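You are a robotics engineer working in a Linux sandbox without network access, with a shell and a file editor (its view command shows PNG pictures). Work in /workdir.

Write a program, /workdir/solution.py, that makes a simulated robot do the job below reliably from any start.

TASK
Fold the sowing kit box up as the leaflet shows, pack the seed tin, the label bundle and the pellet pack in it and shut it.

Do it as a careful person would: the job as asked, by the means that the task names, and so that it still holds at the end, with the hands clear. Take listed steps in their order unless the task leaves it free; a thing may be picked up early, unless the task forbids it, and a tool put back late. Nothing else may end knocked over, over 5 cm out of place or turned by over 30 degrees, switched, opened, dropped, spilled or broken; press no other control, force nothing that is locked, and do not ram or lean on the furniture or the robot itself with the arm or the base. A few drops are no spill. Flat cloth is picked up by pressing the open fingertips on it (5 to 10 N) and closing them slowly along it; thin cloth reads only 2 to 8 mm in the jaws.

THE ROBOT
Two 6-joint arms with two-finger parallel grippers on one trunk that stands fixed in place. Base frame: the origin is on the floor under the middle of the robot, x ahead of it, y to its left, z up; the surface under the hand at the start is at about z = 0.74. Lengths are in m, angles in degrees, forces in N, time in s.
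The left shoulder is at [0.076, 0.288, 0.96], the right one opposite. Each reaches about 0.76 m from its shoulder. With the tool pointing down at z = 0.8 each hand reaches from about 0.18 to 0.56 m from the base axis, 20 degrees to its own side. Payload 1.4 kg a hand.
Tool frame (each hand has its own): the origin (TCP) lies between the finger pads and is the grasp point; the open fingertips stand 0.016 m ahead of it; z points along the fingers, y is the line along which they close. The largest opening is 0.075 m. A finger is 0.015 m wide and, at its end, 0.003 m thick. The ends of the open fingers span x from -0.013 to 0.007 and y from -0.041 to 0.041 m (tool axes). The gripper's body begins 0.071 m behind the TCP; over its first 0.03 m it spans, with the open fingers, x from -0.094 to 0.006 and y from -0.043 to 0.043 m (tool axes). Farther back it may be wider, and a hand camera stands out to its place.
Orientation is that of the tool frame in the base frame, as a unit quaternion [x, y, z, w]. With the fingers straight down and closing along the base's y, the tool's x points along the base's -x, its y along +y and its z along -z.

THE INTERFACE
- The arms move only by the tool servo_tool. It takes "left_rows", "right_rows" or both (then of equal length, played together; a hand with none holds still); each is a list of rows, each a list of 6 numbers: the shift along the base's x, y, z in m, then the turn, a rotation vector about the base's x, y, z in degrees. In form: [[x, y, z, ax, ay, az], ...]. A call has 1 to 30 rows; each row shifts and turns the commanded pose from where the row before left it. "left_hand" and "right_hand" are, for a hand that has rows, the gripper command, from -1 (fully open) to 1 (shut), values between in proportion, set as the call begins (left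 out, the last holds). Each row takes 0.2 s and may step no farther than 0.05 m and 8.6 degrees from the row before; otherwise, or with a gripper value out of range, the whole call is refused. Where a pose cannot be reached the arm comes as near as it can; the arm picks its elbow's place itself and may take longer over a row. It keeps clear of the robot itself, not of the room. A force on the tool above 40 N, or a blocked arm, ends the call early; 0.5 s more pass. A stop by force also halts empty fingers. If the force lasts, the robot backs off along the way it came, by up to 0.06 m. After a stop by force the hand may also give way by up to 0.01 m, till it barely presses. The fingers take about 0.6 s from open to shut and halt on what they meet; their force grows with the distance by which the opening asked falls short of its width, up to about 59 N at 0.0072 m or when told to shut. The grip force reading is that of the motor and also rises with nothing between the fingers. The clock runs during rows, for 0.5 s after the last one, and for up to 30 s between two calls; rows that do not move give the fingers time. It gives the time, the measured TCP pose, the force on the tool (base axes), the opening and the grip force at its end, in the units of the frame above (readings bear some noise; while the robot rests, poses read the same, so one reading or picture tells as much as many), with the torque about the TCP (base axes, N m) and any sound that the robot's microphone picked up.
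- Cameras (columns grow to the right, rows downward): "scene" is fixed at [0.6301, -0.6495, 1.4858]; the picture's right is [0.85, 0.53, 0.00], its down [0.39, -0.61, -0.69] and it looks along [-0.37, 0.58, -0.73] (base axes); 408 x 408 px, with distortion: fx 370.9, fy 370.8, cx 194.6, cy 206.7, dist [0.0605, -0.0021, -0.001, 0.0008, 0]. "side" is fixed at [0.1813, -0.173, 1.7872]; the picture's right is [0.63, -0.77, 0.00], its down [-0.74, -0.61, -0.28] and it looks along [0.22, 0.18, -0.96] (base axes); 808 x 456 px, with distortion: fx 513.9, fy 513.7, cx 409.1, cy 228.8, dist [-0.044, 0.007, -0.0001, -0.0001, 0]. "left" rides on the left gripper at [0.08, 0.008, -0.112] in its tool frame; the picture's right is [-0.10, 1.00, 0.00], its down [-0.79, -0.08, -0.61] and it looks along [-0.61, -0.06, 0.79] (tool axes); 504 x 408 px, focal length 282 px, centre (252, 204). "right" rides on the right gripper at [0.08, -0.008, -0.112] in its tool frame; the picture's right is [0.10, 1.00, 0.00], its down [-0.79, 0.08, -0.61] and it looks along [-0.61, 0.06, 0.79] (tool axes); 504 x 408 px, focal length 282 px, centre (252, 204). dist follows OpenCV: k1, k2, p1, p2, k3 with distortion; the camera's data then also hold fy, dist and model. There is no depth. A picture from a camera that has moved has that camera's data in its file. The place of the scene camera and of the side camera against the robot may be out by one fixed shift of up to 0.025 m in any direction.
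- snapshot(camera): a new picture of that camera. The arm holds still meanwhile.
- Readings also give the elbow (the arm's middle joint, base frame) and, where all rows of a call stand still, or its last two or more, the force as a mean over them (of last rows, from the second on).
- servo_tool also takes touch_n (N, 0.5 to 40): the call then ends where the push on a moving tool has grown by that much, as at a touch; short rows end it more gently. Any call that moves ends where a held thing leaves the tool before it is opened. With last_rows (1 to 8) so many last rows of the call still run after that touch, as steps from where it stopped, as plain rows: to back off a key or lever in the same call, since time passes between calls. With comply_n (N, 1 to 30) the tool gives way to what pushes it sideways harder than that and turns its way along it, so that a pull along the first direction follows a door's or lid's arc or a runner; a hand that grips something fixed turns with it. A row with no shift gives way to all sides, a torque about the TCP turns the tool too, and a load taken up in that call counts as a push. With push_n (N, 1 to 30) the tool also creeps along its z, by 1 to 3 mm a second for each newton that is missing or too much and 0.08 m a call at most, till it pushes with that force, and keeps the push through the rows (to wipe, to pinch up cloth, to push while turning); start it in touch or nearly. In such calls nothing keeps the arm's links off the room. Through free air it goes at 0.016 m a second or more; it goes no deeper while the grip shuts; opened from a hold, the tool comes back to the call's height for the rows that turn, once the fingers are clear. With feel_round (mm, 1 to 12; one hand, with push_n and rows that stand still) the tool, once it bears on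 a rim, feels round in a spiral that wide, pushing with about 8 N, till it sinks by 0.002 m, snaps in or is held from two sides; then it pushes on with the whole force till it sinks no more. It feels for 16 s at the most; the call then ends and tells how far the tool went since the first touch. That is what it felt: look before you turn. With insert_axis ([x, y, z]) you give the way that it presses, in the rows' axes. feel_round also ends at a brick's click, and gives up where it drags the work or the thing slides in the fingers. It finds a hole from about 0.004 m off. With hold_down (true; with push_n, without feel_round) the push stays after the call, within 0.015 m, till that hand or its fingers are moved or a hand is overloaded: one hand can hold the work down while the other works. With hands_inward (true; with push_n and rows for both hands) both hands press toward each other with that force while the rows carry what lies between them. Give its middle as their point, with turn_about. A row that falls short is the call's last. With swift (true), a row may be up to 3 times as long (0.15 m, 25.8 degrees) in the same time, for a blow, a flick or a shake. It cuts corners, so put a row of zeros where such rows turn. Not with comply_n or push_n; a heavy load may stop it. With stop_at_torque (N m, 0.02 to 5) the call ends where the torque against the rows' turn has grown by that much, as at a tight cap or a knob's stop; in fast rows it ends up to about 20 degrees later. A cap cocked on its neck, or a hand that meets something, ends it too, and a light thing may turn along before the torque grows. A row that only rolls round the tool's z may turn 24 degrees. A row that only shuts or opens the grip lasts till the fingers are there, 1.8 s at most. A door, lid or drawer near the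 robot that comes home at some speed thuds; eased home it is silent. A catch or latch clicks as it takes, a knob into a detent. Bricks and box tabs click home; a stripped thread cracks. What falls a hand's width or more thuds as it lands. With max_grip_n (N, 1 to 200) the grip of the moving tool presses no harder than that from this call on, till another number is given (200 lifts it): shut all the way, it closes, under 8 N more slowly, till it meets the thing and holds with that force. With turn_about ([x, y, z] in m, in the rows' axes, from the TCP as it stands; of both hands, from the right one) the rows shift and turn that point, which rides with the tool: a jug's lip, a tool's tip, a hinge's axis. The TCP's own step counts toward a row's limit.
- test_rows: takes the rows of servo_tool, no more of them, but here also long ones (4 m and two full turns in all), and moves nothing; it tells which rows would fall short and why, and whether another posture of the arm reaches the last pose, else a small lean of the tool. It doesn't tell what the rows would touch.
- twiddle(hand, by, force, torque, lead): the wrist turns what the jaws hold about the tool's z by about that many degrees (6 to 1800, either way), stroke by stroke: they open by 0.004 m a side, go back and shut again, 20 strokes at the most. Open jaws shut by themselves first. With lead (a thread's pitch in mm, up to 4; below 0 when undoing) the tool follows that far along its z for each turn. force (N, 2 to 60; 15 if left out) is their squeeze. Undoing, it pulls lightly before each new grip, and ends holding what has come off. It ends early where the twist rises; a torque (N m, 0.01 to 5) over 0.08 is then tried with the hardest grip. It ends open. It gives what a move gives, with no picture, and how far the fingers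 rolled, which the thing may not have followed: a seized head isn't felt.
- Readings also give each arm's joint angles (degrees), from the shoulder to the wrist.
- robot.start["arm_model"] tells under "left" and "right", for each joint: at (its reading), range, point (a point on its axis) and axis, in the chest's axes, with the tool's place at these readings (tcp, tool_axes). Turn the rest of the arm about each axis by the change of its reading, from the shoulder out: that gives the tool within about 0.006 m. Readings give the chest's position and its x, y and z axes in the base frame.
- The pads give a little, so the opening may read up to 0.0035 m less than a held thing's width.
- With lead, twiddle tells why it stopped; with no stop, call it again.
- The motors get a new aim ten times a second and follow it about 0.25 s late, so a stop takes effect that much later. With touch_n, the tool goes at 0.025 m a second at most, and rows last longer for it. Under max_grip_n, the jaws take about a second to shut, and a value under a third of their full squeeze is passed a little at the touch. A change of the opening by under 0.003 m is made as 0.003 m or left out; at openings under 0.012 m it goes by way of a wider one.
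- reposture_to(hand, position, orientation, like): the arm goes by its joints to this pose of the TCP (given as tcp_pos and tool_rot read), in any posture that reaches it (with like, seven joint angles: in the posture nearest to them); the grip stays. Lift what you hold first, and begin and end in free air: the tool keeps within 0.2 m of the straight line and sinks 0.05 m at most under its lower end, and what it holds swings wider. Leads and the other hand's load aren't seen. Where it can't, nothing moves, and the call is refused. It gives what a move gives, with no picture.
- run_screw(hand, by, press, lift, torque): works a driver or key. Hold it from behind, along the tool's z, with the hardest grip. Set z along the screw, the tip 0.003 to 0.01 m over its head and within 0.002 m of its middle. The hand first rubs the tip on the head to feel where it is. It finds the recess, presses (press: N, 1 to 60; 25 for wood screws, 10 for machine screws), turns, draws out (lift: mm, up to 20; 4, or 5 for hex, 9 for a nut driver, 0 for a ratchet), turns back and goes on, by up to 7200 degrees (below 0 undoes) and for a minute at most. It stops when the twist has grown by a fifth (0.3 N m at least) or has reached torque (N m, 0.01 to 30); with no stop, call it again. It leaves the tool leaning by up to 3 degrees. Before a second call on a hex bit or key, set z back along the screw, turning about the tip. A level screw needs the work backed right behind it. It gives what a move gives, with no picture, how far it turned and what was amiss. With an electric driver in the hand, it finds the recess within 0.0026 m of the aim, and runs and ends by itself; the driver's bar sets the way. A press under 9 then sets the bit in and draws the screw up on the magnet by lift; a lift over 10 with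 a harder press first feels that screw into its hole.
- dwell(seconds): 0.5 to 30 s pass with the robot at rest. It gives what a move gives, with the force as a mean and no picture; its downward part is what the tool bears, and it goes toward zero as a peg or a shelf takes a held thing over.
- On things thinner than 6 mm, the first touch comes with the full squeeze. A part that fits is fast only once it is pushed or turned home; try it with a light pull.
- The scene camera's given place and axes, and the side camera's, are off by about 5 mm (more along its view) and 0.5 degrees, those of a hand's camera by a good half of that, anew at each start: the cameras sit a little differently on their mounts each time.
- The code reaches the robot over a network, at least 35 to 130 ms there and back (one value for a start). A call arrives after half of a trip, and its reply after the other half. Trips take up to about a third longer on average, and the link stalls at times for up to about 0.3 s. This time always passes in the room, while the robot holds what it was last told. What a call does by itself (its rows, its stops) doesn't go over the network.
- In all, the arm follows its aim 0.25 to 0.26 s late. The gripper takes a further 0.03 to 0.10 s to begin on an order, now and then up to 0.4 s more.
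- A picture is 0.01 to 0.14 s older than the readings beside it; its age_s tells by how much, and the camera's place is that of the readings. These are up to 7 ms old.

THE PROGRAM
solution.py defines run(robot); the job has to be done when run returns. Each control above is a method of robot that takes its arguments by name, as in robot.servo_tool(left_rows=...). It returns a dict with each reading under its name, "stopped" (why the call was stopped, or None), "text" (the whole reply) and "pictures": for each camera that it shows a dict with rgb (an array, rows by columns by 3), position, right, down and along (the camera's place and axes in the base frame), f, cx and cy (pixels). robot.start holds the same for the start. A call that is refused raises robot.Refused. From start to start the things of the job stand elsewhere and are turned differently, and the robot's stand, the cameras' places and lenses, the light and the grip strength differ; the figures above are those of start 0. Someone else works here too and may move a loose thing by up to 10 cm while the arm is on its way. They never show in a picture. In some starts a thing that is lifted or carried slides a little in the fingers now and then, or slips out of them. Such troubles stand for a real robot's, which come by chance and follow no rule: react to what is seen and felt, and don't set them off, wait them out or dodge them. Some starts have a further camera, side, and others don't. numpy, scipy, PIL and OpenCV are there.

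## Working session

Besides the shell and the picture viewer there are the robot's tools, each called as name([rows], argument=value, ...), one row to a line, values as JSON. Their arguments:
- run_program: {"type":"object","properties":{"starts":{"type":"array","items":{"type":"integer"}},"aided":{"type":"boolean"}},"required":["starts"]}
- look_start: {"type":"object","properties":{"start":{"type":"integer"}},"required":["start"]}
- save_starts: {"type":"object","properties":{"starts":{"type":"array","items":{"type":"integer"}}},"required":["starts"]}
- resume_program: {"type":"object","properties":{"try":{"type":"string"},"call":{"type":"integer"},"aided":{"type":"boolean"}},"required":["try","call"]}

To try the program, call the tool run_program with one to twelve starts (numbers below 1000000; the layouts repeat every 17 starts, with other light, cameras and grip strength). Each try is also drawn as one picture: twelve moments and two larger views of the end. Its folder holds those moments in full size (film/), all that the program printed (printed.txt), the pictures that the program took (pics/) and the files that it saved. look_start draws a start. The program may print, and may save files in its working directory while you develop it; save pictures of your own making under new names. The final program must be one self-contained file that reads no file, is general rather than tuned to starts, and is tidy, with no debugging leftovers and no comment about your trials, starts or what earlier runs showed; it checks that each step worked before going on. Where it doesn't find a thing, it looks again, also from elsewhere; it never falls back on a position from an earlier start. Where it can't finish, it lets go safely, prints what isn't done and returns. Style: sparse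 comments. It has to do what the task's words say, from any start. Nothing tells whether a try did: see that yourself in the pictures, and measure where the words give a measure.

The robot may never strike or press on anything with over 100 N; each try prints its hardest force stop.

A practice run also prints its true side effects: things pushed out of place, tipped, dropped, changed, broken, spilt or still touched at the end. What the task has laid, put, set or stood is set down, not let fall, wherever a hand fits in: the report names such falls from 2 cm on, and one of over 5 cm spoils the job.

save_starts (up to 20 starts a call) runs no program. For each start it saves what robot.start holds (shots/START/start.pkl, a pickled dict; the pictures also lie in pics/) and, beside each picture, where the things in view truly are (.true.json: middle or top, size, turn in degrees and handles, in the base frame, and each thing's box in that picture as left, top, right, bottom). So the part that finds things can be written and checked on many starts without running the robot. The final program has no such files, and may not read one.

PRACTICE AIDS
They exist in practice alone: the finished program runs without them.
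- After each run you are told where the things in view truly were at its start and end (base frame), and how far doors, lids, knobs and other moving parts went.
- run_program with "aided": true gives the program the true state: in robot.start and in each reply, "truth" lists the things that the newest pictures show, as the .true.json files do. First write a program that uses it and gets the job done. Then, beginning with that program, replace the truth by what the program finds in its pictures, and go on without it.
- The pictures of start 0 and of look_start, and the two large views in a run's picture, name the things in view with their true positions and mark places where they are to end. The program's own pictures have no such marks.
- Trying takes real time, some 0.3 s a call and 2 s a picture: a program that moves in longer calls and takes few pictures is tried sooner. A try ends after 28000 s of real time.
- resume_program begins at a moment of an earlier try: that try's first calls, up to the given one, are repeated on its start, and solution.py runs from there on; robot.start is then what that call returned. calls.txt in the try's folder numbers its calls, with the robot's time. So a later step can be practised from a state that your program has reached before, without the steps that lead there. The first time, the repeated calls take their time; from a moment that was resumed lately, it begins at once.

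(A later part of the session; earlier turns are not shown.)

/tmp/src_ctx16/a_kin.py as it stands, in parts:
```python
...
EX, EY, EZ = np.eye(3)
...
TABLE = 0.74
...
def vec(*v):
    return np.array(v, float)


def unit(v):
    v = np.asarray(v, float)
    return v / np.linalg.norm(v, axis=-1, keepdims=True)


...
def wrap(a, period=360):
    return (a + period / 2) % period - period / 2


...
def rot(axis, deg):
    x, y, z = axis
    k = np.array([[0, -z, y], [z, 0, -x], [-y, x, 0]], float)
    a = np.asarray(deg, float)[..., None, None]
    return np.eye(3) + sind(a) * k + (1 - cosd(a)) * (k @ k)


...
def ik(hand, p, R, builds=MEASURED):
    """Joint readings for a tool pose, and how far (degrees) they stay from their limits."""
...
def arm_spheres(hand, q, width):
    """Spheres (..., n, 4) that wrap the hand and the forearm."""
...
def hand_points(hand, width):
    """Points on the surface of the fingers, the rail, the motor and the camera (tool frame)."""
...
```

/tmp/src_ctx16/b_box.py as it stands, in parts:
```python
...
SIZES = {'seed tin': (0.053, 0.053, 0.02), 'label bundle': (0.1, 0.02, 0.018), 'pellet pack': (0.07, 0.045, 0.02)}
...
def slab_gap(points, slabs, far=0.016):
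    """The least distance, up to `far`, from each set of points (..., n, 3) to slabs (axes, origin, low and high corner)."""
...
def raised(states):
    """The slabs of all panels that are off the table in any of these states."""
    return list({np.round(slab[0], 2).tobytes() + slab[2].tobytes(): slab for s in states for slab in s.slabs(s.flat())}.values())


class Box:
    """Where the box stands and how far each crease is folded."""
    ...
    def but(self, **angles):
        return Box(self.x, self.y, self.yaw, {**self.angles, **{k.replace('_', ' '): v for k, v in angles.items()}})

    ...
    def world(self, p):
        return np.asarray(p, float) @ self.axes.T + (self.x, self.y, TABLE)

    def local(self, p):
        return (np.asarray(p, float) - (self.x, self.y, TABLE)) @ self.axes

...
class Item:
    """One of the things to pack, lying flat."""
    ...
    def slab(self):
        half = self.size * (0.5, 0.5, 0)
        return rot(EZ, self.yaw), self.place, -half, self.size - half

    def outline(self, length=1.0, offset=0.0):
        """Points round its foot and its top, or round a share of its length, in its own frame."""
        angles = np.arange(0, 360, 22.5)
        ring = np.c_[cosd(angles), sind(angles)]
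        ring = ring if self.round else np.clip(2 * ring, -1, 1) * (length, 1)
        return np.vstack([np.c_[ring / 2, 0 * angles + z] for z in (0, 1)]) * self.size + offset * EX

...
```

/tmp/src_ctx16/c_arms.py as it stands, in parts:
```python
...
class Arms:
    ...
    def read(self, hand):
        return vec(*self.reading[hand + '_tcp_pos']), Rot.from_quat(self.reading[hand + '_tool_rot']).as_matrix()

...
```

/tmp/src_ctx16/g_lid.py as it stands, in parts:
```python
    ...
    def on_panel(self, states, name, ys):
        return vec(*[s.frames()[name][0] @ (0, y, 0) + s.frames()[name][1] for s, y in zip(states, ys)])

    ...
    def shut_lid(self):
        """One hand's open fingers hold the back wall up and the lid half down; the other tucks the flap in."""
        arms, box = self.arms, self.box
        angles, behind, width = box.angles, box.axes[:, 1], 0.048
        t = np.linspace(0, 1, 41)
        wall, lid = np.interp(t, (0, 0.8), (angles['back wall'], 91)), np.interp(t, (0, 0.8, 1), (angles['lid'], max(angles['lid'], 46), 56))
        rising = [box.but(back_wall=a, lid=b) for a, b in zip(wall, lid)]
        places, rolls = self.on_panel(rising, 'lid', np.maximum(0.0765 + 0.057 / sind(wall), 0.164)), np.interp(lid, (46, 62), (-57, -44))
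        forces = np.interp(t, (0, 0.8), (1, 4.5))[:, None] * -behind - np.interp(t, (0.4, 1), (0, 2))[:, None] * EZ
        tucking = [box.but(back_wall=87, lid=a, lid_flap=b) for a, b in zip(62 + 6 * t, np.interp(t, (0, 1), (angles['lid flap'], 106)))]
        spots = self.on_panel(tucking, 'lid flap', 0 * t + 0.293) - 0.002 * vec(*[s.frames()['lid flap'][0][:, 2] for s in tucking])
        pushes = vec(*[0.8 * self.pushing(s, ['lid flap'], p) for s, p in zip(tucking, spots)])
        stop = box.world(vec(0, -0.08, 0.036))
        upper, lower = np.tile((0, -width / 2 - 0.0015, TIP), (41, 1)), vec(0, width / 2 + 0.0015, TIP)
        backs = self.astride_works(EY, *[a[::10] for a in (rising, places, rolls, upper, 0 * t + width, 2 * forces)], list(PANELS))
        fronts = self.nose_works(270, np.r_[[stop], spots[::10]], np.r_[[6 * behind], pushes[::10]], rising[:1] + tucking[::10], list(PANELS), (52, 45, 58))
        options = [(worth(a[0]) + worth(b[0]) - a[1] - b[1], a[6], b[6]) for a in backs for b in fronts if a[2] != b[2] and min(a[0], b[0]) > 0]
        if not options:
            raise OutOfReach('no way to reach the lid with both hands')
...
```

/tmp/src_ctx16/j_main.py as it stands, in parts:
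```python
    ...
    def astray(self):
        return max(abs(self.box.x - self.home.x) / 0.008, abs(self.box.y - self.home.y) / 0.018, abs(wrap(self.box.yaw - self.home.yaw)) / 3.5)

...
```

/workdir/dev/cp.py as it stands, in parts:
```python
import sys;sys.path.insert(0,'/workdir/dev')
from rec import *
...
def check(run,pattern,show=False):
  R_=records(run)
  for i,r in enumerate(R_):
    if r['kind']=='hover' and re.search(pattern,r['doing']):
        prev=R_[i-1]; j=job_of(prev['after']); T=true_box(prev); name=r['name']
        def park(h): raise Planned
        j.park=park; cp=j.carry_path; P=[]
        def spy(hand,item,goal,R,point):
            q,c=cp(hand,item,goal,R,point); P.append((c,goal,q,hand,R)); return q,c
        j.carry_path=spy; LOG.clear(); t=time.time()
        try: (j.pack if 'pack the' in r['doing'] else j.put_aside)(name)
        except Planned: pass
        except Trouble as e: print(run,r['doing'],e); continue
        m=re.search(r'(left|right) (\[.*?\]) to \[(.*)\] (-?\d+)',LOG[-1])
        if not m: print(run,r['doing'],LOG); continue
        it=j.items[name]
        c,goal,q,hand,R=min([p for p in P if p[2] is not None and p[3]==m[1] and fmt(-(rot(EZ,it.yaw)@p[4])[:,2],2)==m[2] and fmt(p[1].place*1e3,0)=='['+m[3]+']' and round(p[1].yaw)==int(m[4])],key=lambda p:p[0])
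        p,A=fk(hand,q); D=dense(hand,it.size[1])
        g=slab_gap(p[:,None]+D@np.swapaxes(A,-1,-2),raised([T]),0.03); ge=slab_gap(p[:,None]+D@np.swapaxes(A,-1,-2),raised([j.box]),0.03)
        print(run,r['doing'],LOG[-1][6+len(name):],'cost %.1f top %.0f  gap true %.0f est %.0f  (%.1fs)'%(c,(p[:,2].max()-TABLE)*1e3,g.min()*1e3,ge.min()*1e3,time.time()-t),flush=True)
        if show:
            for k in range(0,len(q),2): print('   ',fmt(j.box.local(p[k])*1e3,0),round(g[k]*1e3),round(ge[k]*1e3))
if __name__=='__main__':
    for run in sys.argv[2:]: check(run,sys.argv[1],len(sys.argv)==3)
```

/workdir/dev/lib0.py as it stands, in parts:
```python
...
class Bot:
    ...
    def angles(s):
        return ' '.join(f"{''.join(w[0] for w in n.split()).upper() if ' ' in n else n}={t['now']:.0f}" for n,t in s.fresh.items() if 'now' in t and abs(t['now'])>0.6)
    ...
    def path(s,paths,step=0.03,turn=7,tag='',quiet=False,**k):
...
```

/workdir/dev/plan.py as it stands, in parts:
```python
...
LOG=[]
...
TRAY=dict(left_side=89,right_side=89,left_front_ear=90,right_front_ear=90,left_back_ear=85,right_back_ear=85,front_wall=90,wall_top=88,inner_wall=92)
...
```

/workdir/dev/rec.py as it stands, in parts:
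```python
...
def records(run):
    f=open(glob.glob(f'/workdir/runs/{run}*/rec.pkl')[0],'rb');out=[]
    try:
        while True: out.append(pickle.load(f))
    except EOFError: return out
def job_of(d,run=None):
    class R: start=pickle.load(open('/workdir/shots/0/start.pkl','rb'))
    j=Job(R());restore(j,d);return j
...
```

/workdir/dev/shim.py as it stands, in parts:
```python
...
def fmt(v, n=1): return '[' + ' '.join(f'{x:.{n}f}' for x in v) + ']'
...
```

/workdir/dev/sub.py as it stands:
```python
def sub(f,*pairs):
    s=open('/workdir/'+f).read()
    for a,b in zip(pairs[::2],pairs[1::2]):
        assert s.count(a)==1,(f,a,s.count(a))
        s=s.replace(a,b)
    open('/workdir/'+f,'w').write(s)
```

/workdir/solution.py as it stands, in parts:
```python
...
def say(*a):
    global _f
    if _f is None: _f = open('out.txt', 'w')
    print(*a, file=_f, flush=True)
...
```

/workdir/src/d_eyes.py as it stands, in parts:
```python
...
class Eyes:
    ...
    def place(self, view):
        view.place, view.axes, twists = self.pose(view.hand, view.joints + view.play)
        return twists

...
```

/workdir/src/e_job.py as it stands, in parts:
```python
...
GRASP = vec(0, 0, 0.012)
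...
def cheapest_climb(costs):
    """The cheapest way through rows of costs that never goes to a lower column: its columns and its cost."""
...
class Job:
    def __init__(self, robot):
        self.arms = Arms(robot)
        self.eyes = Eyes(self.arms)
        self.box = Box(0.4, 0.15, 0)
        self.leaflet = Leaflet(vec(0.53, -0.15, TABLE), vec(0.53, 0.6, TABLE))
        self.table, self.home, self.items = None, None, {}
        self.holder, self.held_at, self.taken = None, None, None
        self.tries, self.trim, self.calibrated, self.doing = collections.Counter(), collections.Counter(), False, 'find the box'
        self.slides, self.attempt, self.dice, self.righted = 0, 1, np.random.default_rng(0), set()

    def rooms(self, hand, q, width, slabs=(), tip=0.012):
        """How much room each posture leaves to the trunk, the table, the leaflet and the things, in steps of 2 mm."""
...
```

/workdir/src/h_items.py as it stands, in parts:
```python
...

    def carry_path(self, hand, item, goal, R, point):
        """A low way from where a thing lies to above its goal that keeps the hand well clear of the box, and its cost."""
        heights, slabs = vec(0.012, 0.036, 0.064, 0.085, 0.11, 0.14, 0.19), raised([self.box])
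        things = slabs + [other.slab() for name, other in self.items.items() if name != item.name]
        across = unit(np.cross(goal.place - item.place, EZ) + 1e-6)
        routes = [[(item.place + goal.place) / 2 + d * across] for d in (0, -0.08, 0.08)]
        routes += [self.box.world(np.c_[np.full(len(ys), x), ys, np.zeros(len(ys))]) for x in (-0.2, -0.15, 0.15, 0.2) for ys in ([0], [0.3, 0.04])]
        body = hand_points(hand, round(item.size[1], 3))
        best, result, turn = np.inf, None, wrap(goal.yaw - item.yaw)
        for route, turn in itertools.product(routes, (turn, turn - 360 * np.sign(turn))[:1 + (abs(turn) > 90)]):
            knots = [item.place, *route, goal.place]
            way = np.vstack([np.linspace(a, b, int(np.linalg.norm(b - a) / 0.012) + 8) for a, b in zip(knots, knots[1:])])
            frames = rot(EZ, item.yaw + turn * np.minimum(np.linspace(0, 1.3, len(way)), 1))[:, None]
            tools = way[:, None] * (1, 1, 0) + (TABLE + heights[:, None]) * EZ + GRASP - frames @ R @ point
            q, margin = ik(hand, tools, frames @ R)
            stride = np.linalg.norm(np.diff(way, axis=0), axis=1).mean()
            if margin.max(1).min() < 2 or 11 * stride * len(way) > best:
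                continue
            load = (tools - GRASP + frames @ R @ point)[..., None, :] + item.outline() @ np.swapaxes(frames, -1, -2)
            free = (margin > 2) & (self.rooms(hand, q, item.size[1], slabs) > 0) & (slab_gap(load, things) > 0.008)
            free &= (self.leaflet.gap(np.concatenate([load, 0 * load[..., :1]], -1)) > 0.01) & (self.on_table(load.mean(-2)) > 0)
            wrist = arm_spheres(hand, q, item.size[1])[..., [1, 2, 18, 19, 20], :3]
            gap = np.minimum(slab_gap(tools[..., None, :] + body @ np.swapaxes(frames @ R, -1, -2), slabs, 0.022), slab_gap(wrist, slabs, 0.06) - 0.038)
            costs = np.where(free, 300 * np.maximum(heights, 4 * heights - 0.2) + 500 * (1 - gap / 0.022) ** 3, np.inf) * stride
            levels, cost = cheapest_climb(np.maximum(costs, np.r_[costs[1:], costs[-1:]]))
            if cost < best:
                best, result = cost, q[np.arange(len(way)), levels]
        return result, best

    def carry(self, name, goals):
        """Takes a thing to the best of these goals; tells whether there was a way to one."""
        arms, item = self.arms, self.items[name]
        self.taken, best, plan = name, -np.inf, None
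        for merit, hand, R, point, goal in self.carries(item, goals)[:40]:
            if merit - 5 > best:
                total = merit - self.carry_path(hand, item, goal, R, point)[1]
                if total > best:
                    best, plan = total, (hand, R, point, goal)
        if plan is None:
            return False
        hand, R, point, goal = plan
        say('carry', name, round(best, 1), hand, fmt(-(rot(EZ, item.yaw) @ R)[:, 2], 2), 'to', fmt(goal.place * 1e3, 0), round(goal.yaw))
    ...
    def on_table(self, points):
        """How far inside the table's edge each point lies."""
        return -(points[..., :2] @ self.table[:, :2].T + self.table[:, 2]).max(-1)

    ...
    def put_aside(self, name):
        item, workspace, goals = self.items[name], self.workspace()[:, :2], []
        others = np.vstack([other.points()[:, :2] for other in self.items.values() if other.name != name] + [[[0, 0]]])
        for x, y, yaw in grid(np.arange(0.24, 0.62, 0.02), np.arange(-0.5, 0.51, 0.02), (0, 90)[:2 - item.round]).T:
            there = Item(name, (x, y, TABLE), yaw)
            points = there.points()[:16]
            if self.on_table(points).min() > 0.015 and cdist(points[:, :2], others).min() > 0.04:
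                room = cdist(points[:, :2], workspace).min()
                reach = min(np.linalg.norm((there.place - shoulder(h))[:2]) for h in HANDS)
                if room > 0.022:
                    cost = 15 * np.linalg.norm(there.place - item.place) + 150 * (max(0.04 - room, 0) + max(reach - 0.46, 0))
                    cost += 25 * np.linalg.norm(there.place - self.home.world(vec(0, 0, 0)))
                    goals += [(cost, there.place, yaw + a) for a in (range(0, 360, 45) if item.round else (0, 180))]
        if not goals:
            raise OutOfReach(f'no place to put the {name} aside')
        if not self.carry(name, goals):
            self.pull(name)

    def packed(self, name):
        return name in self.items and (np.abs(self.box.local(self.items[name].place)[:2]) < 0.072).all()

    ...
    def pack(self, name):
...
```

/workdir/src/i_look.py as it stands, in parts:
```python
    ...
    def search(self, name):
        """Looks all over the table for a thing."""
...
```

```bash
cd /workdir && python - <<'E'
import sys;sys.path.insert(0,'/workdir/dev')
from sub import sub
s=open('src/h_items.py').read()
a=s.index('    def carry_path(');b=s.index('    def carry(self')
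s=s[:a]+'''    def routes(self, item, goal, R):
        """Ways as rows of x, y and yaw: about straight to the goal, or along the lid with the hand's narrow side toward it."""
        box, turn = self.box, wrap(goal.yaw - item.yaw)
        across = unit(np.cross(goal.place - item.place, EZ) + 1e-6)
        bends = [(item.place + goal.place) / 2 + d * across for d in (0, -0.08, 0.08)] + [box.world(vec(x, 0, 0)) for x in (-0.14, 0.14)]
        vias = [[(*p[:2], item.yaw + t / 2)] for p in bends for t in (turn, turn - 360 * np.sign(turn))[:1 + (abs(turn) > 90)]]
        if box.local(item.place)[1] > 0.1:
            passing = item.yaw + wrap(box.yaw - np.degrees(np.arctan2(R[1, 0], R[0, 0])) - item.yaw + vec(-90, 90))
            vias += [[(*box.world(vec(x, y, 0))[:2], yaw) for y in (0.33, 0.02)] for x in (-0.16, -0.142, 0.142, 0.16) for yaw in passing]
        for via in vias:
            knots = vec((*item.place[:2], item.yaw), *via, (*goal.place[:2], via[-1][2] + wrap(goal.yaw - via[-1][2])))
            yield np.vstack([np.linspace(a, b, int(np.linalg.norm((b - a) * (80, 80, 0.15))) + 5) for a, b in zip(knots, knots[1:])])

    def carry_path(self, hand, item, goal, R, point):
        """A low way from where a thing lies to above its goal that keeps the hand well clear of the box, and its cost."""
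        heights, slabs = vec(0.012, 0.036, 0.064, 0.085, 0.11, 0.14, 0.19), raised([self.box])
        things = slabs + [other.slab() for name, other in self.items.items() if name != item.name]
        body = hand_points(hand, round(item.size[1], 3))
        best, result = np.inf, None
        for way in self.routes(item, goal, R):
            frames, places = rot(EZ, way[:, 2])[:, None], way[:, None] * (1, 1, 0) + (TABLE + heights[:, None]) * EZ
            tools = places + GRASP - frames @ R @ point
            q, margin = ik(hand, tools, frames @ R)
            if margin.max(1).min() < 2:
                continue
            load = places[..., None, :] + item.outline() @ np.swapaxes(frames, -1, -2)
            free = (margin > 2) & (self.rooms(hand, q, item.size[1], slabs) > 0) & (slab_gap(load, things) > 0.008)
            free &= (self.leaflet.gap(np.concatenate([load, 0 * load[..., :1]], -1)) > 0.01) & (self.on_table(places) > 0)
            wrist = arm_spheres(hand, q, item.size[1])[..., [1, 2, 18, 19, 20], :3]
            gap = np.minimum(slab_gap(tools[..., None, :] + body @ np.swapaxes(frames @ R, -1, -2), slabs, 0.022), slab_gap(wrist, slabs, 0.06) - 0.038)
            costs = np.where(free, 2.5 * np.maximum(heights, 4 * heights - 0.2) + 5 * (1 - gap / 0.022) ** 3, np.inf)
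            levels, cost = cheapest_climb(np.maximum(costs, np.r_[costs[1:], costs[-1:]]))
            if cost < best:
                best, result = cost, q[np.arange(len(way)), levels]
        return result, best

'''+s[b:]
open('src/h_items.py','w').write(s)
E
export OMP_NUM_THREADS=1 OPENBLAS_NUM_THREADS=1;  python dev/cp.py 'pack the' 085_start27 085_start31 085_start33 > /tmp/a.txt 2>&1 & python dev/cp.py 'the' 081_start4 081_start6 085_start28; wait; cat /tmp/a.txt; python dev/cp.py 'pack the label' 085_start33 | head -50
```

```text
081_start4 put the label bundle aside  26.9 right [-0.23 0.11 0.97] to [460 -280 740] 180 cost 0.6 top 33  gap true 30 est 30  (0.8s)
081_start4 put the pellet pack aside  24.7 right [-0.00 -0.00 1.00] to [340 -320 740] 90 cost 1.1 top 32  gap true 30 est 30  (1.4s)
081_start4 pack the seed tin  24.0 right [-0.61 -0.20 0.77] to [400 -48 743] 340 cost 3.9 top 83  gap true 16 est 16  (0.4s)
081_start4 pack the label bundle  30.3 right [-0.00 -0.00 1.00] to [364 -1 743] 0 cost 4.2 top 84  gap true 16 est 15  (0.2s)
081_start4 pack the pellet pack  33.7 right [-0.00 -0.00 1.00] to [337 -47 743] 90 cost 3.3 top 84  gap true 16 est 15  (0.1s)
081_start6 put the pellet pack aside  28.5 right [-0.00 -0.00 1.00] to [420 -300 740] 180 cost 0.7 top 32  gap true 30 est 30  (0.9s)
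081_start6 pack the seed tin  3.5 right [-0.70 -0.26 0.67] to [404 -45 743] 319 cost 4.2 top 82  gap true 14 est 15  (0.2s)
081_start6 pack the seed tin  27.0 right [-0.47 -0.18 0.87] to [404 -44 743] 319 cost 2.8 top 84  gap true 16 est 16  (0.2s)
081_start6 pack the label bundle  17.7 right [-0.50 0.00 0.87] to [369 12 743] -1 cost 3.6 top 84  gap true 16 est 17  (0.1s)
081_start6 pack the pellet pack  31.5 right [-0.00 -0.00 1.00] to [339 -45 743] 89 cost 3.6 top 84  gap true 16 est 17  (0.1s)
085_start28 put the label bundle aside  21.3 right [-0.47 0.16 0.87] to [420 -280 740] 180 cost 2.2 top 56  gap true 30 est 30  (0.5s)
085_start28 put the pellet pack aside  26.1 right [-0.00 -0.00 1.00] to [440 -360 740] 0 cost 1.7 top 56  gap true 30 est 30  (0.6s)
085_start28 pack the seed tin  32.9 right [-0.00 -0.00 1.00] to [387 -52 743] 341 cost 4.2 top 84  gap true 16 est 16  (0.3s)
085_start28 pack the label bundle  29.8 right [-0.00 -0.00 1.00] to [422 -8 743] 1 cost 4.0 top 84  gap true 16 est 15  (0.1s)
085_start28 pack the pellet pack  29.1 right [-0.00 -0.00 1.00] to [446 -53 743] 91 cost 3.9 top 84  gap true 16 est 16  (0.1s)
085_start27 pack the seed tin  27.3 right [-0.50 -0.03 0.87] to [458 -74 743] -1 cost 3.0 top 84  gap true 16 est 16  (0.2s)
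085_start27 pack the label bundle  -32.7 left [-0.46 0.58 0.67] to [428 -17 743] 180 cost 29.3 top 158  gap true 7 est 8  (0.1s)
085_start27 pack the pellet pack  30.7 right [-0.00 -0.00 1.00] to [393 -72 743] 90 cost 4.1 top 84  gap true 16 est 16  (0.1s)
085_start31 pack the seed tin  21.8 left [-0.00 -0.00 1.00] to [340 -68 743] 81 cost 14.6 top 84  gap true 10 est 12  (8.4s)
085_start31 pack the label bundle  15.2 left [-0.00 -0.00 1.00] to [382 -22 743] 1 cost 7.2 top 105  gap true 17 est 18  (0.2s)
085_start31 pack the pellet pack  28.8 right [-0.00 -0.00 1.00] to [400 -68 743] 271 cost 4.1 top 84  gap true 16 est 16  (0.1s)
085_start33 pack the seed tin  18.8 right [-0.00 -0.00 1.00] to [351 73 743] 400 cost 18.3 top 84  gap true 9 est 10  (6.7s)
085_start33 pack the label bundle  19.7 right [-0.26 0.00 0.97] to [386 28 743] 179 cost 8.0 top 85  gap true 16 est 16  (0.4s)
085_start33 pack the pellet pack  25.7 right [-0.26 -0.00 0.97] to [360 84 743] 455 cost 5.5 top 85  gap true 17 est 17  (0.4s)
085_start33 pack the label bundle  19.7 right [-0.26 0.00 0.97] to [386 28 743] 179 cost 8.0 top 85  gap true 16 est 16  (0.4s)
    [43 381 33] 30 30
    [53 376 33] 30 30
    [63 372 33] 30 30
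    [73 367 33] 30 30
    [83 362 33] 30 30
    [93 358 33] 30 30
    [103 353 33] 30 30
    [113 348 33] 30 30
    [123 343 33] 30 30
    [132 338 33] 30 30
    [142 333 33] 30 30
    [142 322 33] 30 30
    [142 300 33] 30 30
    [142 278 57] 17 18
    [142 256 57] 16 16
    [142 234 57] 16 16
    [142 212 57] 16 16
    [142 189 57] 16 16
    [142 167 57] 16 16
    [142 145 57] 18 19
    [142 123 57] 22 23
    [142 101 57] 25 27
    [142 79 57] 30 30
    [142 57 57] 30 30
    [142 34 57] 30 30
    [142 23 57] 30 30
    [129 24 57] 28 27
    [116 25 85] 27 26
    [103 26 85] 20 19
    [90 27 85] 17 17
    [77 28 85] 17 17
    [63 29 85] 18 19
    [50 30 85] 26 28
    [37 30 85] 30 28
    [24 31 85] 30 27
    [10 32 85] 30 30
```

```bash
cd /workdir && python - <<'E'
import sys;sys.path.insert(0,'/workdir/dev')
from sub import sub
sub('src/h_items.py','''    def carry(self, name, goals):
        """Takes a thing to the best of these goals; tells whether there was a way to one."""
        arms, item = self.arms, self.items[name]
        self.taken, best, plan = name, -np.inf, None
''','''    def carry(self, name, goals, best=-np.inf):
        """Takes a thing to the best of these goals; tells whether there was a way to one with so much merit."""
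        arms, item = self.arms, self.items[name]
        self.taken, plan = name, None
''','''        if not self.carry(name, goals):
            if self.astray() > 1:''','''        if not self.carry(name, goals, 10 - 8 * self.attempt):
            if self.astray() > 1:''')
E
cat > dev/far.py <<'E'
"""Plays the planning of a far thing's way into the box without the robot."""
import sys;sys.path.insert(0,'/workdir/dev')
from rec import *
def play(j,name,label=''):
    def park(h): raise Planned
    j.park=park; j.inspect=lambda n:j.items[n]
    def th(s): raise Planned
    j.take_hold=th
    out=[]
    for n in range(1,8):
        j.attempt=n;LOG.clear();t=time.time()
        try: j.pack(name)
        except Planned: pass
        except Trouble as e: out.append(str(e)); break
        l=LOG[-1]; out.append(l.replace(name,'')+' (%.0fs)'%(time.time()-t)); j.taken=None
        m=re.search(r'to \[(.*)\] (-?\d+)',l)
        if m: j.items[name]=Item(name,vec(*map(float,m[1].split()))/1e3,float(m[2]))
        else:
            w=vec(*map(float,re.findall(r'\[(.*?)\]',l)[-1].split()))/1e3; it=j.items[name]; j.items[name]=Item(name,it.place+w,it.yaw)
        if j.packed(name): break
    print(label,name,*out,sep='\n    ',flush=True)
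if __name__=='__main__':
  for run in sys.argv[1:]:
    R=records(run); r=[x for x in R if x['kind']=='calibrate'][0]
    j=job_of(r['after']); h=j.home
    j.box=Box(h.x,h.y,h.yaw).but(**TRAY).but(back_wall=42,lid=2,lid_flap=58,left_lid_wing=103,right_lid_wing=103)
    for n in SIZES:
        if n in j.items: play(j,n,run+' '+fmt(j.items[n].place*1e3,0)+' %.0f'%j.items[n].yaw)
E
export OMP_NUM_THREADS=1 OPENBLAS_NUM_THREADS=1;  python dev/far.py 085_start27 085_start30 085_start24 081_start12 077_start8 > /tmp/a.txt 2>&1 & python dev/far.py 085_start18 085_start26 081_start3 081_start6 077_start0; wait; cat /tmp/a.txt
```

```text
085_start18 [518 -278 740] 18
    seed tin
    carry  31.7 right [-0.00 -0.00 1.00] to [349 -51 743] 320 (0s)
085_start18 [606 -51 740] 156
    label bundle
    carry  -3.6 right [-0.59 0.26 0.77] to [500 -320 740] 90 (1s)
    carry  28.2 right [-0.00 -0.00 1.00] to [385 -8 743] 180 (0s)
085_start18 [420 -300 740] 90
    pellet pack
    carry  33.8 right [-0.00 -0.00 1.00] to [413 -54 743] 90 (0s)
085_start26 [460 -300 740] 45
    seed tin
    carry  33.5 right [-0.00 -0.00 1.00] to [349 -51 743] 40 (0s)
085_start26 [340 -280 740] 0
    label bundle
    carry  31.1 right [-0.00 -0.00 1.00] to [385 -8 743] 0 (0s)
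085_start26 [560 -320 740] 90
    pellet pack
    carry  31.2 right [-0.00 -0.00 1.00] to [413 -54 743] 90 (0s)
081_start3 [400 -360 740] 0
    seed tin
    carry  32.9 right [-0.00 -0.00 1.00] to [349 -51 743] 0 (0s)
081_start3 [360 -280 740] 0
    label bundle
    carry  31.3 right [-0.00 -0.00 1.00] to [385 -8 743] 0 (0s)
081_start3 [500 -300 740] 180
    pellet pack
    carry  31.4 right [-0.00 -0.00 1.00] to [413 -54 743] 270 (0s)
081_start6 [717 -105 740] 20
    seed tin
    carry  5.9 right [-0.70 -0.25 0.67] to [408 -51 743] 340 (0s)
081_start6 [638 -240 740] 0
    label bundle
    carry  24.0 right [-0.50 -0.00 0.87] to [372 -8 743] 0 (0s)
081_start6 [420 -300 740] 180
    pellet pack
    carry  31.3 right [-0.00 -0.00 1.00] to [344 -54 743] 270 (0s)
077_start0 [615 -159 740] 28
    seed tin
    carry  29.3 right [-0.49 0.11 0.87] to [421 -51 743] 20 (0s)
077_start0 [458 -278 740] -2
    label bundle
    carry  31.3 right [-0.00 -0.00 1.00] to [385 -8 743] 0 (0s)
077_start0 [343 -334 740] -1
    pellet pack
    carry  31.3 right [-0.00 -0.00 1.00] to [357 -54 743] 90 (0s)
085_start27 [636 -217 740] 24
    seed tin
    carry  27.4 right [-0.50 -0.03 0.87] to [458 -51 743] 0 (0s)
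085_start27 [641 7 740] 128
    label bundle
    carry  -6.8 left [-0.46 0.58 0.67] to [500 340 740] 180 (0s)
    carry  -4.7 left [-0.26 0.00 0.97] to [422 -2 743] 180 (1s)
085_start27 [460 -300 740] 0
    pellet pack
    carry  31.3 right [-0.00 -0.00 1.00] to [394 -54 743] 90 (0s)
085_start30 [440 -300 740] 0
    seed tin
    carry  33.6 right [-0.00 -0.00 1.00] to [382 -51 743] 0 (0s)
085_start30 [753 -138 740] 228
    label bundle
    pull  right [-0.78 0.11 0.62] [736 -156 758] [-98 -21 0] (1s)
    carry  9.2 right [-0.43 -0.48 0.77] to [418 -8 743] 180 (0s)
085_start30 [558 -289 740] -12
    pellet pack
    carry  27.0 right [-0.25 0.06 0.97] to [446 -54 743] 90 (0s)
085_start24 [460 -300 740] 45
    seed tin
    carry  33.5 right [-0.00 -0.00 1.00] to [349 -51 743] 40 (0s)
085_start24 [626 -9 740] 122
    label bundle
    carry  -8.2 left [-0.39 0.63 0.67] to [480 340 740] 180 (1s)
    carry  26.1 left [-0.26 0.00 0.97] to [385 -2 743] 180 (0s)
085_start24 [340 -300 740] 180
    pellet pack
    carry  31.3 right [-0.00 -0.00 1.00] to [413 -54 743] 270 (0s)
081_start12 [380 -300 740] 0
    seed tin
    carry  33.7 right [-0.00 -0.00 1.00] to [349 -51 743] 0 (0s)
081_start12 [601 -107 740] 35
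    label bundle
    carry  23.4 right [-0.41 -0.29 0.87] to [385 -8 743] 0 (0s)
081_start12 [688 -194 740] 152
    pellet pack
    carry  3.8 right [-0.57 0.30 0.77] to [520 -300 740] 180 (1s)
    carry  29.9 right [-0.00 -0.00 1.00] to [413 -54 743] 270 (0s)
077_start8 [413 -303 740] 2
    seed tin
    carry  33.6 right [-0.00 -0.00 1.00] to [349 -51 743] 0 (0s)
077_start8 [284 -281 740] -4
    label bundle
    carry  23.2 right [-0.00 -0.00 1.00] to [385 -8 743] 0 (0s)
077_start8 [524 -301 740] 166
    pellet pack
    carry  28.2 right [-0.00 -0.00 1.00] to [413 -54 743] 270 (0s)
```

```bash
cd /workdir && awk '/STEP shut the lid 1/{p=1} p' runs/085_start28/out.txt | grep -v "^      err" | cut -c1-170 | head -120
```

```text
STEP shut the lid 1
shut 39.1 left 1 0 right [-0.00 -0.79 0.62] [-1.00 0.00 -0.00]
#862 L[-44 418 243] w0 f[-0 0 -0]  box 421 -40 1.1
#863 R[5 -103 75] w0 f[-0 -0 -0]  box 421 -40 1.0
#864 R[5 -83 36] w0 f[2 -0 -1] 
#865 R[4 -83 35] w0 f[0 -1 -0] 
#866 R[1 -84 34] w0 f[-1 1 -0] 
#867 L[5 252 83] w48 f[0 0 0]  box 421 -40 1.1
#868 L[4 221 43] w48 f[-1 -0 0] 
#869 L[2 183 39] w48 f[1 0 0] BW=41
#870 L[1 163 39] w48 f[0 -0 0] R[-1 -78 34] w0 f[-1 0 0] BW=45 box 421 -39 1.1
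#871 L[-3 154 47] w48 f[0 -0 0] R[-2 -81 33] w0 f[0 -1 0] BW=49 L=1
#872 L[-2 140 51] w48 f[-0 -0 0] R[-3 -80 33] w0 f[-1 0 0] BW=56 box 421 -40 1.1
#873 L[-3 127 58] w48 f[-0 -0 0] R[-4 -79 34] w0 f[-1 1 0] BW=66 box 420 -39 1.2
#874 L[-3 113 63] w48 f[-1 -1 1] R[2 -80 35] w0 f[-1 1 0] BW=76 L=2 box 420 -39 1.9
#875 L[3 98 67] w48 f[2 -2 -1] R[4 -81 34] w0 f[1 -0 -1] BW=85 L=3 box 422 -40 0.7
#876 L[7 85 63] w48 f[-2 -2 -0] R[-1 -78 33] w0 f[0 2 -1] BW=91 L=11 box 422 -41 0.0
#877 L[-6 80 57] w48 f[-1 -3 -1] R[0 -77 33] w0 f[1 5 -0] L=21 LBE=92 RBE=91 box 422 -43 0.2
#878 L[-6 69 56] w48 f[0 -5 -1] R[-0 -77 34] w0 f[1 5 1] L=40 LBE=93 RBE=92 box 422 -43 0.2 tilt1
#879 L[-5 61 51] w48 f[1 -5 -1] R[-2 -76 36] w0 f[-1 6 -1] L=61 LBE=94 RBE=93 box 423 -42 0.0
#880 L[-5 62 51] w48 f[-0 -1 -1] R[-1 -79 33] w0 f[1 1 -1] 
  lid held -49 -0.3
#881 R[0 -110 124] w0 f[-3 1 0] 
#882 R[-0 -69 125] w0 f[-2 1 1] 
#883 R[-1 -69 126] w0 f[-0 -0 -0] 
#884 L[-4 63 51] w48 f[1 1 -3] R[1 -60 115] w0 f[0 1 -1] RBE=92
#885 L[-1 67 47] w48 f[2 0 -3] R[-0 -61 100] w0 f[-1 0 -1] BW=87 L=71 LF=58 RBE=90
#886 L[-1 64 46] w48 f[1 -2 -2] R[-1 -58 91] w0 f[2 4 -2] BW=86 L=76 LF=68 LBE=89 RBE=89 box 426 -38 1.1
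#887 L[-1 62 46] w48 f[1 -8 -2] R[-1 -56 90] w0 f[1 9 -3] L=77 LF=83 box 427 -36 1.7 tilt1
#888 L[-1 60 47] w49 f[-2 -10 -1] R[4 -55 89] w0 f[-1 12 -4] L=78 LF=84
#889 L[-0 61 47] w49 f[1 -11 -3] R[0 -55 88] w0 f[-1 12 -5]  box 427 -36 1.9 tilt1
#890 L[-0 64 53] w48 f[-2 -4 1] R[-3 -29 80] w0 f[2 2 -0] BW=84 L=68 LF=142 box 424 -51 0.9
#891 L[-1 87 60] w48 f[1 -3 -7] R[-8 14 76] w0 f[-0 2 -0] BW=71 L=58 LF=100 box 426 -84 3.2
#892 L[-0 89 62] w48 f[3 -4 -7] R[-8 18 70] w0 f[2 1 -1] RBE=90 box 426 -87 2.7
#893 L[-0 88 63] w48 f[2 -5 -11] R[-8 17 64] w0 f[2 2 -1] BW=72 LF=91 LBE=91 RBE=92 box 426 -87 2.8
#894 L[-0 86 64] w48 f[1 -5 -14] R[-7 18 57] w0 f[-2 2 1] BW=74 LF=99 LBE=92 RBE=96
#895 L[1 94 57] w48 f[2 -3 -11] R[-8 -2 98] w0 f[-1 1 1] BW=75 LF=28 box 427 -87 2.8
#896 R[-3 -13 100] w0 f[1 -1 0] LF=34
#897 R[-1 -14 52] w0 f[-0 0 -1] BW=76 L=59 LF=52 box 427 -88 2.8
#898 R[-4 -19 38] w0 f[-2 0 1] BW=77
#899 R[-4 -23 29] w0 f[1 -0 -4] BW=78 box 427 -88 2.9
#900 L[-0 112 120] w48 f[1 -0 2] L=46 box 427 -88 2.8
#901 R[-1 -11 128] w0 f[1 0 2] BW=57 RBE=90
#902 L[-58 181 238] w0 f[-0 1 0] L=43
#904 R[-70 -60 236] w0 f[-1 -1 0] 
LOOK #905 t1634 cpu7.0 box 428 -88 3.0 err 1.4 -0.5 0.2 FW=90 WT=80 IW=99 BW=57?(-9) L=43 LF=52(+3) LS=91(-5) LFE=90 LBE=92 LLW=103(-11) RS=90(+3) RFE=90 RBE=90? RLW=103(
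STEP slide the box within reach 5
tow right [-10 48 -3] [-0.00 -0.00 1.00]
#906 L[-36 470 244] w0 f[-1 1 0] 
#907 R[4 -72 92] w40 f[1 0 0] 
#908 R[4 -71 33] w40 f[0 0 0] BW=50 box 427 -88 2.9
#909 R[-0 -72 30] w40 f[-2 -1 0] 
#910 R[-0 -73 30] w9 f[-0 1 -1] IW=100
#911 R[-0 -73 30] w9 f[-1 0 -0] 
#912 R[0 -72 30] w9 f[-0 0 -0] BW=49 box 416 -42 0.0
#913 R[-0 -72 30] w9 f[0 1 -1] 
#914 R[-0 -72 30] w35 f[2 -0 1] IW=99
#915 R[-0 -72 30] w35 f[2 0 -0] 
#916 R[1 -73 88] w35 f[1 -0 1] 
#917 R[-91 -76 314] w0 f[-1 -0 -1] L=42
#919 L[-61 147 312] w0 f[1 -0 0] 
LOOK #920 t1666 cpu1.6 box 416 -42 0.1 err 0.5 0.5 0.1 FW=90 WT=80 IW=99 BW=49 L=42 LF=52(+3) LS=91(-5) LFE=90 LBE=92 LLW=103(-11) RS=90?(+3) RFE=90 RBE=90? RLW=103(-11)
STEP shut the lid 2
shut 39.1 left 1 0 right [-0.00 -0.79 0.62] [-1.00 0.00 -0.00]
#921 L[-45 420 247] w0 f[-1 -1 0] 
#922 R[6 -107 75] w0 f[-0 -1 -0] 
#923 R[5 -82 37] w0 f[0 -0 -0] 
#924 R[2 -84 36] w0 f[1 -1 -0] 
#925 R[-1 -84 35] w0 f[-1 0 0] 
#926 R[-1 -85 35] w0 f[1 -0 0] 
#927 R[0 -86 36] w0 f[0 -1 -0] 
#928 L[4 202 99] w48 f[0 0 -1] 
#929 L[5 173 59] w48 f[-0 -0 -1] 
#930 L[2 134 55] w48 f[-1 -1 0] 
#931 L[2 135 55] w48 f[-2 0 2] 
#932 L[1 113 56] w48 f[-0 -1 0] R[1 -79 36] w0 f[2 1 1] BW=57 L=43
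#933 L[1 104 61] w48 f[1 -1 0] R[2 -82 34] w0 f[0 0 0] BW=62 L=44
#934 L[3 89 64] w48 f[-0 -1 0] R[-3 -78 35] w0 f[-1 1 1] BW=71 L=47 box 416 -44 0.0
#935 L[1 75 61] w48 f[-3 -1 2] R[-2 -78 37] w0 f[1 1 0] BW=78 L=53 box 414 -43 0.9
#936 L[-1 66 56] w48 f[0 -3 -1] R[1 -80 37] w0 f[1 1 -1] BW=87 L=52
#937 L[1 61 51] w49 f[4 -3 -2] R[2 -78 36] w0 f[0 3 0] BW=90 L=62 LF=53
#938 L[1 61 48] w48 f[2 -2 -2] R[4 -80 36] w0 f[1 -0 -0] L=65
  lid held -49 -3.4
#939 L[2 63 48] w48 f[1 -1 -2] R[4 -80 36] w0 f[1 0 0] L=63 box 414 -43 0.7
  lid held -54 -2.5
#940 L[2 65 47] w48 f[-1 -1 -2] R[4 -80 36] w0 f[-1 1 -0] L=62
  lid held -58 -2.2
#941 L[3 67 47] w48 f[-1 -1 -1] R[4 -80 36] w0 f[1 1 1] BW=89 L=60
  lid held -60 -1.4
#942 R[2 -112 125] w0 f[0 -1 1]  box 414 -44 0.7
#943 R[7 -70 127] w0 f[2 2 0] 
#944 R[5 -71 126] w0 f[-1 -0 0] 
#945 L[3 69 47] w48 f[1 -0 -1] R[8 -64 115] w0 f[-1 1 -1] BW=88 L=62 LF=58
#946 L[6 71 45] w48 f[1 -1 0] R[7 -61 101] w0 f[2 0 -1] BW=84 L=69 LF=69 box 414 -43 0.2
#947 L[5 70 45] w48 f[0 -1 -2] R[8 -51 91] w0 f[-0 2 0] L=68 LF=105 LBE=90 RBE=89 box 415 -43 0.2
#948 L[5 68 48] w48 f[-1 -3 -2] R[7 -41 92] w0 f[-2 2 1] BW=86 L=61 LF=122
#949 L[4 66 47] w48 f[0 -3 -4] R[7 -40 83] w0 f[-0 1 0] BW=90 LF=133 RBE=90
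#950 L[4 66 47] w48 f[0 -5 -6] R[7 -38 72] w0 f[0 2 2] L=67 LF=143 box 415 -45 0.0
#951 L[4 67 46] w48 f[2 -5 -9] R[6 -37 63] w0 f[-0 2 1] L=72 LF=147 box 415 -47 0.0
#952 L[4 68 47] w48 f[2 -6 -10] R[6 -40 53] w0 f[-0 4 0] L=76 LF=143
#953 L[4 68 40] w48 f[-1 -2 -7] R[10 -61 98] w0 f[-0 0 0] L=92 LF=88 box 415 -48 -0.2
#954 R[9 -35 101] w0 f[-0 -0 0] 
#955 R[11 -34 51] w0 f[1 -0 -2] 
#956 R[10 -35 47] w0 f[1 1 -3] 
#957 R[10 -37 45] w0 f[1 -0 -6] 
#958 L[6 80 120] w48 f[1 -0 1]  box 415 -48 -0.1
#959 R[7 -33 129] w0 f[-0 0 1] BW=88 L=93 LF=87 box 415 -48 -0.2
#960 L[-59 133 237] w0 f[-0 0 -0]  box 415 -48 -0.1
#962 R[-60 -108 238] w0 f[-1 -0 -0] 
LOOK #963 t1724 cpu3.9 box 416 -47 -0.4 err 1.1 0.6 -0.3 FW=90 WT=80 IW=99 BW=88 L=93(-2) LF=87(+26) LS=91(-5) LFE=90 LBE=90(+3) LLW=103(-11) RS=90(+3) RFE=90 RBE=90? RLW
#964 L[-47 426 243] w0 f[-0 -1 0] 
#965 R[-47 -328 241] w0 f[-1 0 0] 
DONE
```

```bash
cd /workdir && cat > dev/tuck.py <<'E'
import glob,re,sys,numpy as np
c=lambda a:np.cos(np.radians(a));s=lambda a:np.sin(np.radians(a))
for p in sys.argv[1:]:
  for d in sorted(glob.glob(f'/workdir/runs/{p}*')):
    A={'BW':0,'L':0,'LF':0};on=False;out=[]
    for l in open(d+'/out.txt'):
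        if l.startswith('#') or l.startswith('LOOK'):
            for k,v in re.findall(r' (BW|L|LF)=(-?\d+)',l): A[k]=int(v)
        if l.startswith('shut '): front=re.search(r' (left|right) \[',l)[1][0].upper();on=True;out=[];rest=A['LF'];held=''
        if on and l.startswith('  lid held'): held=l.split()[2]+'/'+l.split()[3]
        if on and l.startswith('#'):
            m=re.search(front+r'\[(-?\d+) (-?\d+) (-?\d+)\]',l)
            if m and A['L']>45 and A['BW']>70 and int(m[3])>70 and int(m[2])>-85 and A['L']<88 and ' L[' in l and ' R[' in l:
                y,z=int(m[2]),int(m[3]);a=A['BW'];b=a+A['L'];f=b+A['LF']
                cy,cz=76.5+47.8*c(a)+143.3*c(b),1.5+47.8*s(a)+143.3*s(b)
                out.append(f"({y},{z}|{A['BW']} {A['L']} {A['LF']}|{(y-cy)*c(f)+(z-cz)*s(f):.0f} tip{cy+42.5*c(f):.0f},{cz+42.5*s(f):.0f})")
        if on and l.startswith('LOOK'):
            on=False;print(d.split('/')[-1],'rest',rest,held,'->',A,'\n   ',' '.join(out[:6]))
E
python dev/tuck.py 081 085
```

```text
081_start2 rest 57  -> {'BW': 50, 'L': 42, 'LF': 75} 
    (-70,113|91 66 57|7 tip-91,82) (-66,98|91 66 63|12 tip-89,78) (-64,86|88 73 77|12 tip-80,60) (-57,86|86 77 94|5 tip-67,50) (-24,82|83 62 131|50 tip-31,89) (-21,74|82 63 127|57 tip-33,89)
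081_start2 rest 75  -> {'BW': 50, 'L': 52, 'LF': 40} 
    (-63,105|90 72 75|-8 tip-83,58) (-60,94|90 72 75|-0 tip-83,58) (-59,83|88 80 71|-5 tip-84,43) (-57,83|86 81 69|-3 tip-84,46) (-57,82|86 82 68|-4 tip-84,44) (-61,110|91 85 40|-35 tip-102,34)
081_start2 rest 40  -> {'BW': 50, 'L': 52, 'LF': 37} 
    (-68,111|89 77 40|-6 tip-100,65) (-66,96|90 77 40|-4 tip-101,62) (-58,89|89 77 40|-6 tip-100,65) (-50,87|89 76 40|-10 tip-100,68) (-46,81|91 85 39|-30 tip-102,35) (-45,75|91 86 38|-29 tip-102,32)
081_start2 rest 37  -> {'BW': 52, 'L': 54, 'LF': -7} 
    (-66,113|88 56 37|29 tip-80,133) (-49,98|76 59 38|29 tip-55,154) (-47,89|76 59 38|26 tip-55,154) (-38,88|76 59 38|17 tip-55,154) (-38,82|81 61 38|9 tip-71,137) (-38,75|83 63 36|3 tip-79,128)
081_start4 rest 55  -> {'BW': 88, 'L': 95, 'LF': 85} 
    (-67,114|90 58 62|25 tip-82,104) (-63,100|90 62 80|21 tip-76,83) (-66,90|90 66 83|21 tip-76,71) (-59,87|89 66 99|24 tip-64,69) (-55,81|90 60 111|41 tip-54,79) (-55,74|90 67 116|31 tip-53,63)
081_start5 rest 57  -> {'BW': 37, 'L': 0, 'LF': 57} 
    
081_start5 rest 57  -> {'BW': 88, 'L': 94, 'LF': 86} 
    (-66,110|90 64 57|13 tip-89,90) (-66,97|89 69 62|12 tip-88,76) (-61,86|85 75 80|14 tip-75,61) (-53,82|85 75 114|16 tip-51,56) (-53,73|86 78 129|16 tip-41,50)
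081_start6 rest 58  -> {'BW': 88, 'L': 94, 'LF': 85} 
    (-66,107|91 64 58|11 tip-90,87) (-65,95|89 70 59|10 tip-90,74) (-60,86|86 77 75|6 tip-80,55) (-55,83|86 77 109|8 tip-56,49) (-54,83|86 77 113|8 tip-53,49)
085_start27 rest 56 -49/-0.4 -> {'BW': 88, 'L': 93, 'LF': 87} 
    (-64,116|91 61 56|12 tip-88,97) (-63,103|89 66 64|12 tip-86,83) (-61,92|86 73 78|11 tip-77,65) (-52,87|85 73 114|16 tip-51,60) (-51,79|86 75 126|17 tip-43,55)
085_start28 rest 57 -49/-0.3 -> {'BW': 57, 'L': 43, 'LF': 52} 
    (-60,115|91 61 57|9 tip-88,96) (-61,100|87 71 58|7 tip-88,78) (-58,91|86 76 68|3 tip-84,61) (-56,90|86 77 83|0 tip-74,52) (-55,89|86 78 84|-1 tip-74,49) (-55,88|86 78 84|-0 tip-74,49)
085_start28 rest 52 -60/-1.4 -> {'BW': 88, 'L': 93, 'LF': 87} 
    (-64,115|88 62 58|19 tip-83,101) (-61,101|84 69 69|20 tip-78,86) (-51,91|84 68 105|26 tip-55,75) (-41,92|86 61 122|35 tip-41,85) (-40,83|90 61 133|37 tip-39,78) (-38,72|90 67 143|38 tip-34,68)
085_start31 rest 55 -47/-0.6 -> {'BW': 88, 'L': 95, 'LF': 85} 
    (-67,111|90 59 65|24 tip-82,99) (-64,95|88 66 81|22 tip-75,77) (-52,88|86 68 112|24 tip-52,70) (-45,88|90 58 126|37 tip-42,83) (-44,79|90 63 131|36 tip-41,73) (-42,71|91 67 137|35 tip-39,64)
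085_start33 rest 59 -60/-2.9 -> {'BW': 51, 'L': 43, 'LF': 76} 
    (-67,114|91 56 69|26 tip-79,102) (-65,101|89 61 82|27 tip-73,87) (-57,91|89 62 104|29 tip-59,78) (-49,87|91 54 109|45 tip-53,91) (-41,80|91 55 118|49 tip-48,87) (-35,72|91 59 129|50 tip-42,79)
```

```bash
cd /workdir && python - <<'E'
import sys;sys.path.insert(0,'/workdir/dev')
from sub import sub
sub('src/g_lid.py','''        tucking = [box.but(back_wall=87, lid=a, lid_flap=b) for a, b in zip(62 + 6 * t, np.interp(t, (0, 1), (angles['lid flap'], 106)))]
        spots = self.on_panel(tucking, 'lid flap', 0 * t + 0.293)''','''        tucking = [box.but(back_wall=90.5 - 4 * s, lid=61.5 + 6.5 * s, lid_flap=(1 - s) * angles['lid flap'] + 108 * s) for s in t]
        spots = self.on_panel(tucking, 'lid flap', 0 * t + 0.294)''')
E
cat > dev/build.py <<'E'
"""Builds the final solution.py: the sources without their say() lines."""
import ast,glob,re,sys
src=''.join(open(f).read() for f in sorted(glob.glob('/workdir/src/*.py')))
lines=src.split('\n')
drop=set()
for node in ast.walk(ast.parse(src)):
    if isinstance(node,ast.Expr) and isinstance(node.value,ast.Call) and getattr(node.value.func,'id','')=='say':
        drop|=set(range(node.lineno-1,node.end_lineno))
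        for c in ast.walk(node):
            if isinstance(c,ast.Attribute) and c.attr in ('jaws','move','settle','run','call'): print('SIDE EFFECT in say:',lines[node.lineno-1].strip())
out='\n'.join(l for i,l in enumerate(lines) if i not in drop)
assert 'say(' not in out and 'fmt(' not in out
tree=ast.parse(out)
for f in ast.walk(tree):
    if isinstance(f,ast.FunctionDef):
        st={n.id for n in ast.walk(f) if isinstance(n,ast.Name) and isinstance(n.ctx,ast.Store)}
        ld={n.id for n in ast.walk(f) if isinstance(n,ast.Name) and isinstance(n.ctx,ast.Load)}
        u=(st|{a.arg for a in f.args.args})-ld-{'_','self'}
        if u: print('unused in',f.name,u)
words=re.findall(r'\w+',out)
for n in ast.walk(tree):
    name=n.name if isinstance(n,(ast.FunctionDef,ast.ClassDef)) else None
    if name and words.count(name)<2 and name not in('run','__init__'): print('never used',name)
for n in tree.body:
    if isinstance(n,ast.Assign):
        for t in ast.walk(n):
            if isinstance(t,ast.Name) and isinstance(t.ctx,ast.Store) and t.id.isupper() and words.count(t.id)<2: print('never used',t.id)
    if isinstance(n,(ast.Import,ast.ImportFrom)):
        for a in n.names:
            if words.count(a.asname or a.name)<2: print('never used',a.name)
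open(sys.argv[1] if len(sys.argv)>1 else '/workdir/solution.py','w').write(out)
print(len(out.split('\n')),'lines, longest',max(map(len,out.split('\n'))))
E
python dev/build.py /tmp/final.py; sed -n 1,30p src/a_kin.py
```

```text
SIDE EFFECT in say: say('jaws', arms.jaws(hand, 0, 14))
unused in sight_fingers {'axes'}
unused in touching {'out', 'crease'}
unused in edge_path {'crease'}
unused in fold_over {'q'}
unused in raise_front {'arms', 'q'}
unused in roll_front {'q', 'total'}
unused in lift_lid {'q', 'score'}
unused in raise_back {'q', 'score'}
unused in shut_lid {'score'}
unused in survey {'score'}
2150 lines, longest 199
import collections
import contextlib
import functools
import itertools
import re

import cv2
import numpy as np
from scipy.spatial import ConvexHull
from scipy.spatial.distance import cdist
from scipy.spatial.transform import Rotation as Rot

HANDS = ('left', 'right')
SIDE = {'left': 1, 'right': -1}
OTHER = {'left': 'right', 'right': 'left'}
EX, EY, EZ = np.eye(3)
DOWN = np.diag([-1.0, 1.0, -1.0])
TABLE = 0.74
TIP = 0.016
WIDE = 0.075
WRIST = np.array([0.044, 0.0, 0.1663])
LIMITS = np.array([[-148, 148], [-88, 118], [2, 175], [-88, 88], [-88, 88], [-118, 118]])
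STIFFNESS = np.array([80.0, 80.0, 80.0, 10.0, 10.0, 10.0])

# An arm's build: the place and axes of its shoulder, and what its joints truly are where they read zero.
NOMINAL = {hand: (np.array([0.06, 0.3 * SIDE[hand], 0.96]), np.eye(3), np.zeros(6)) for hand in HANDS}
MEASURED = dict(NOMINAL)


def vec(*v):
```

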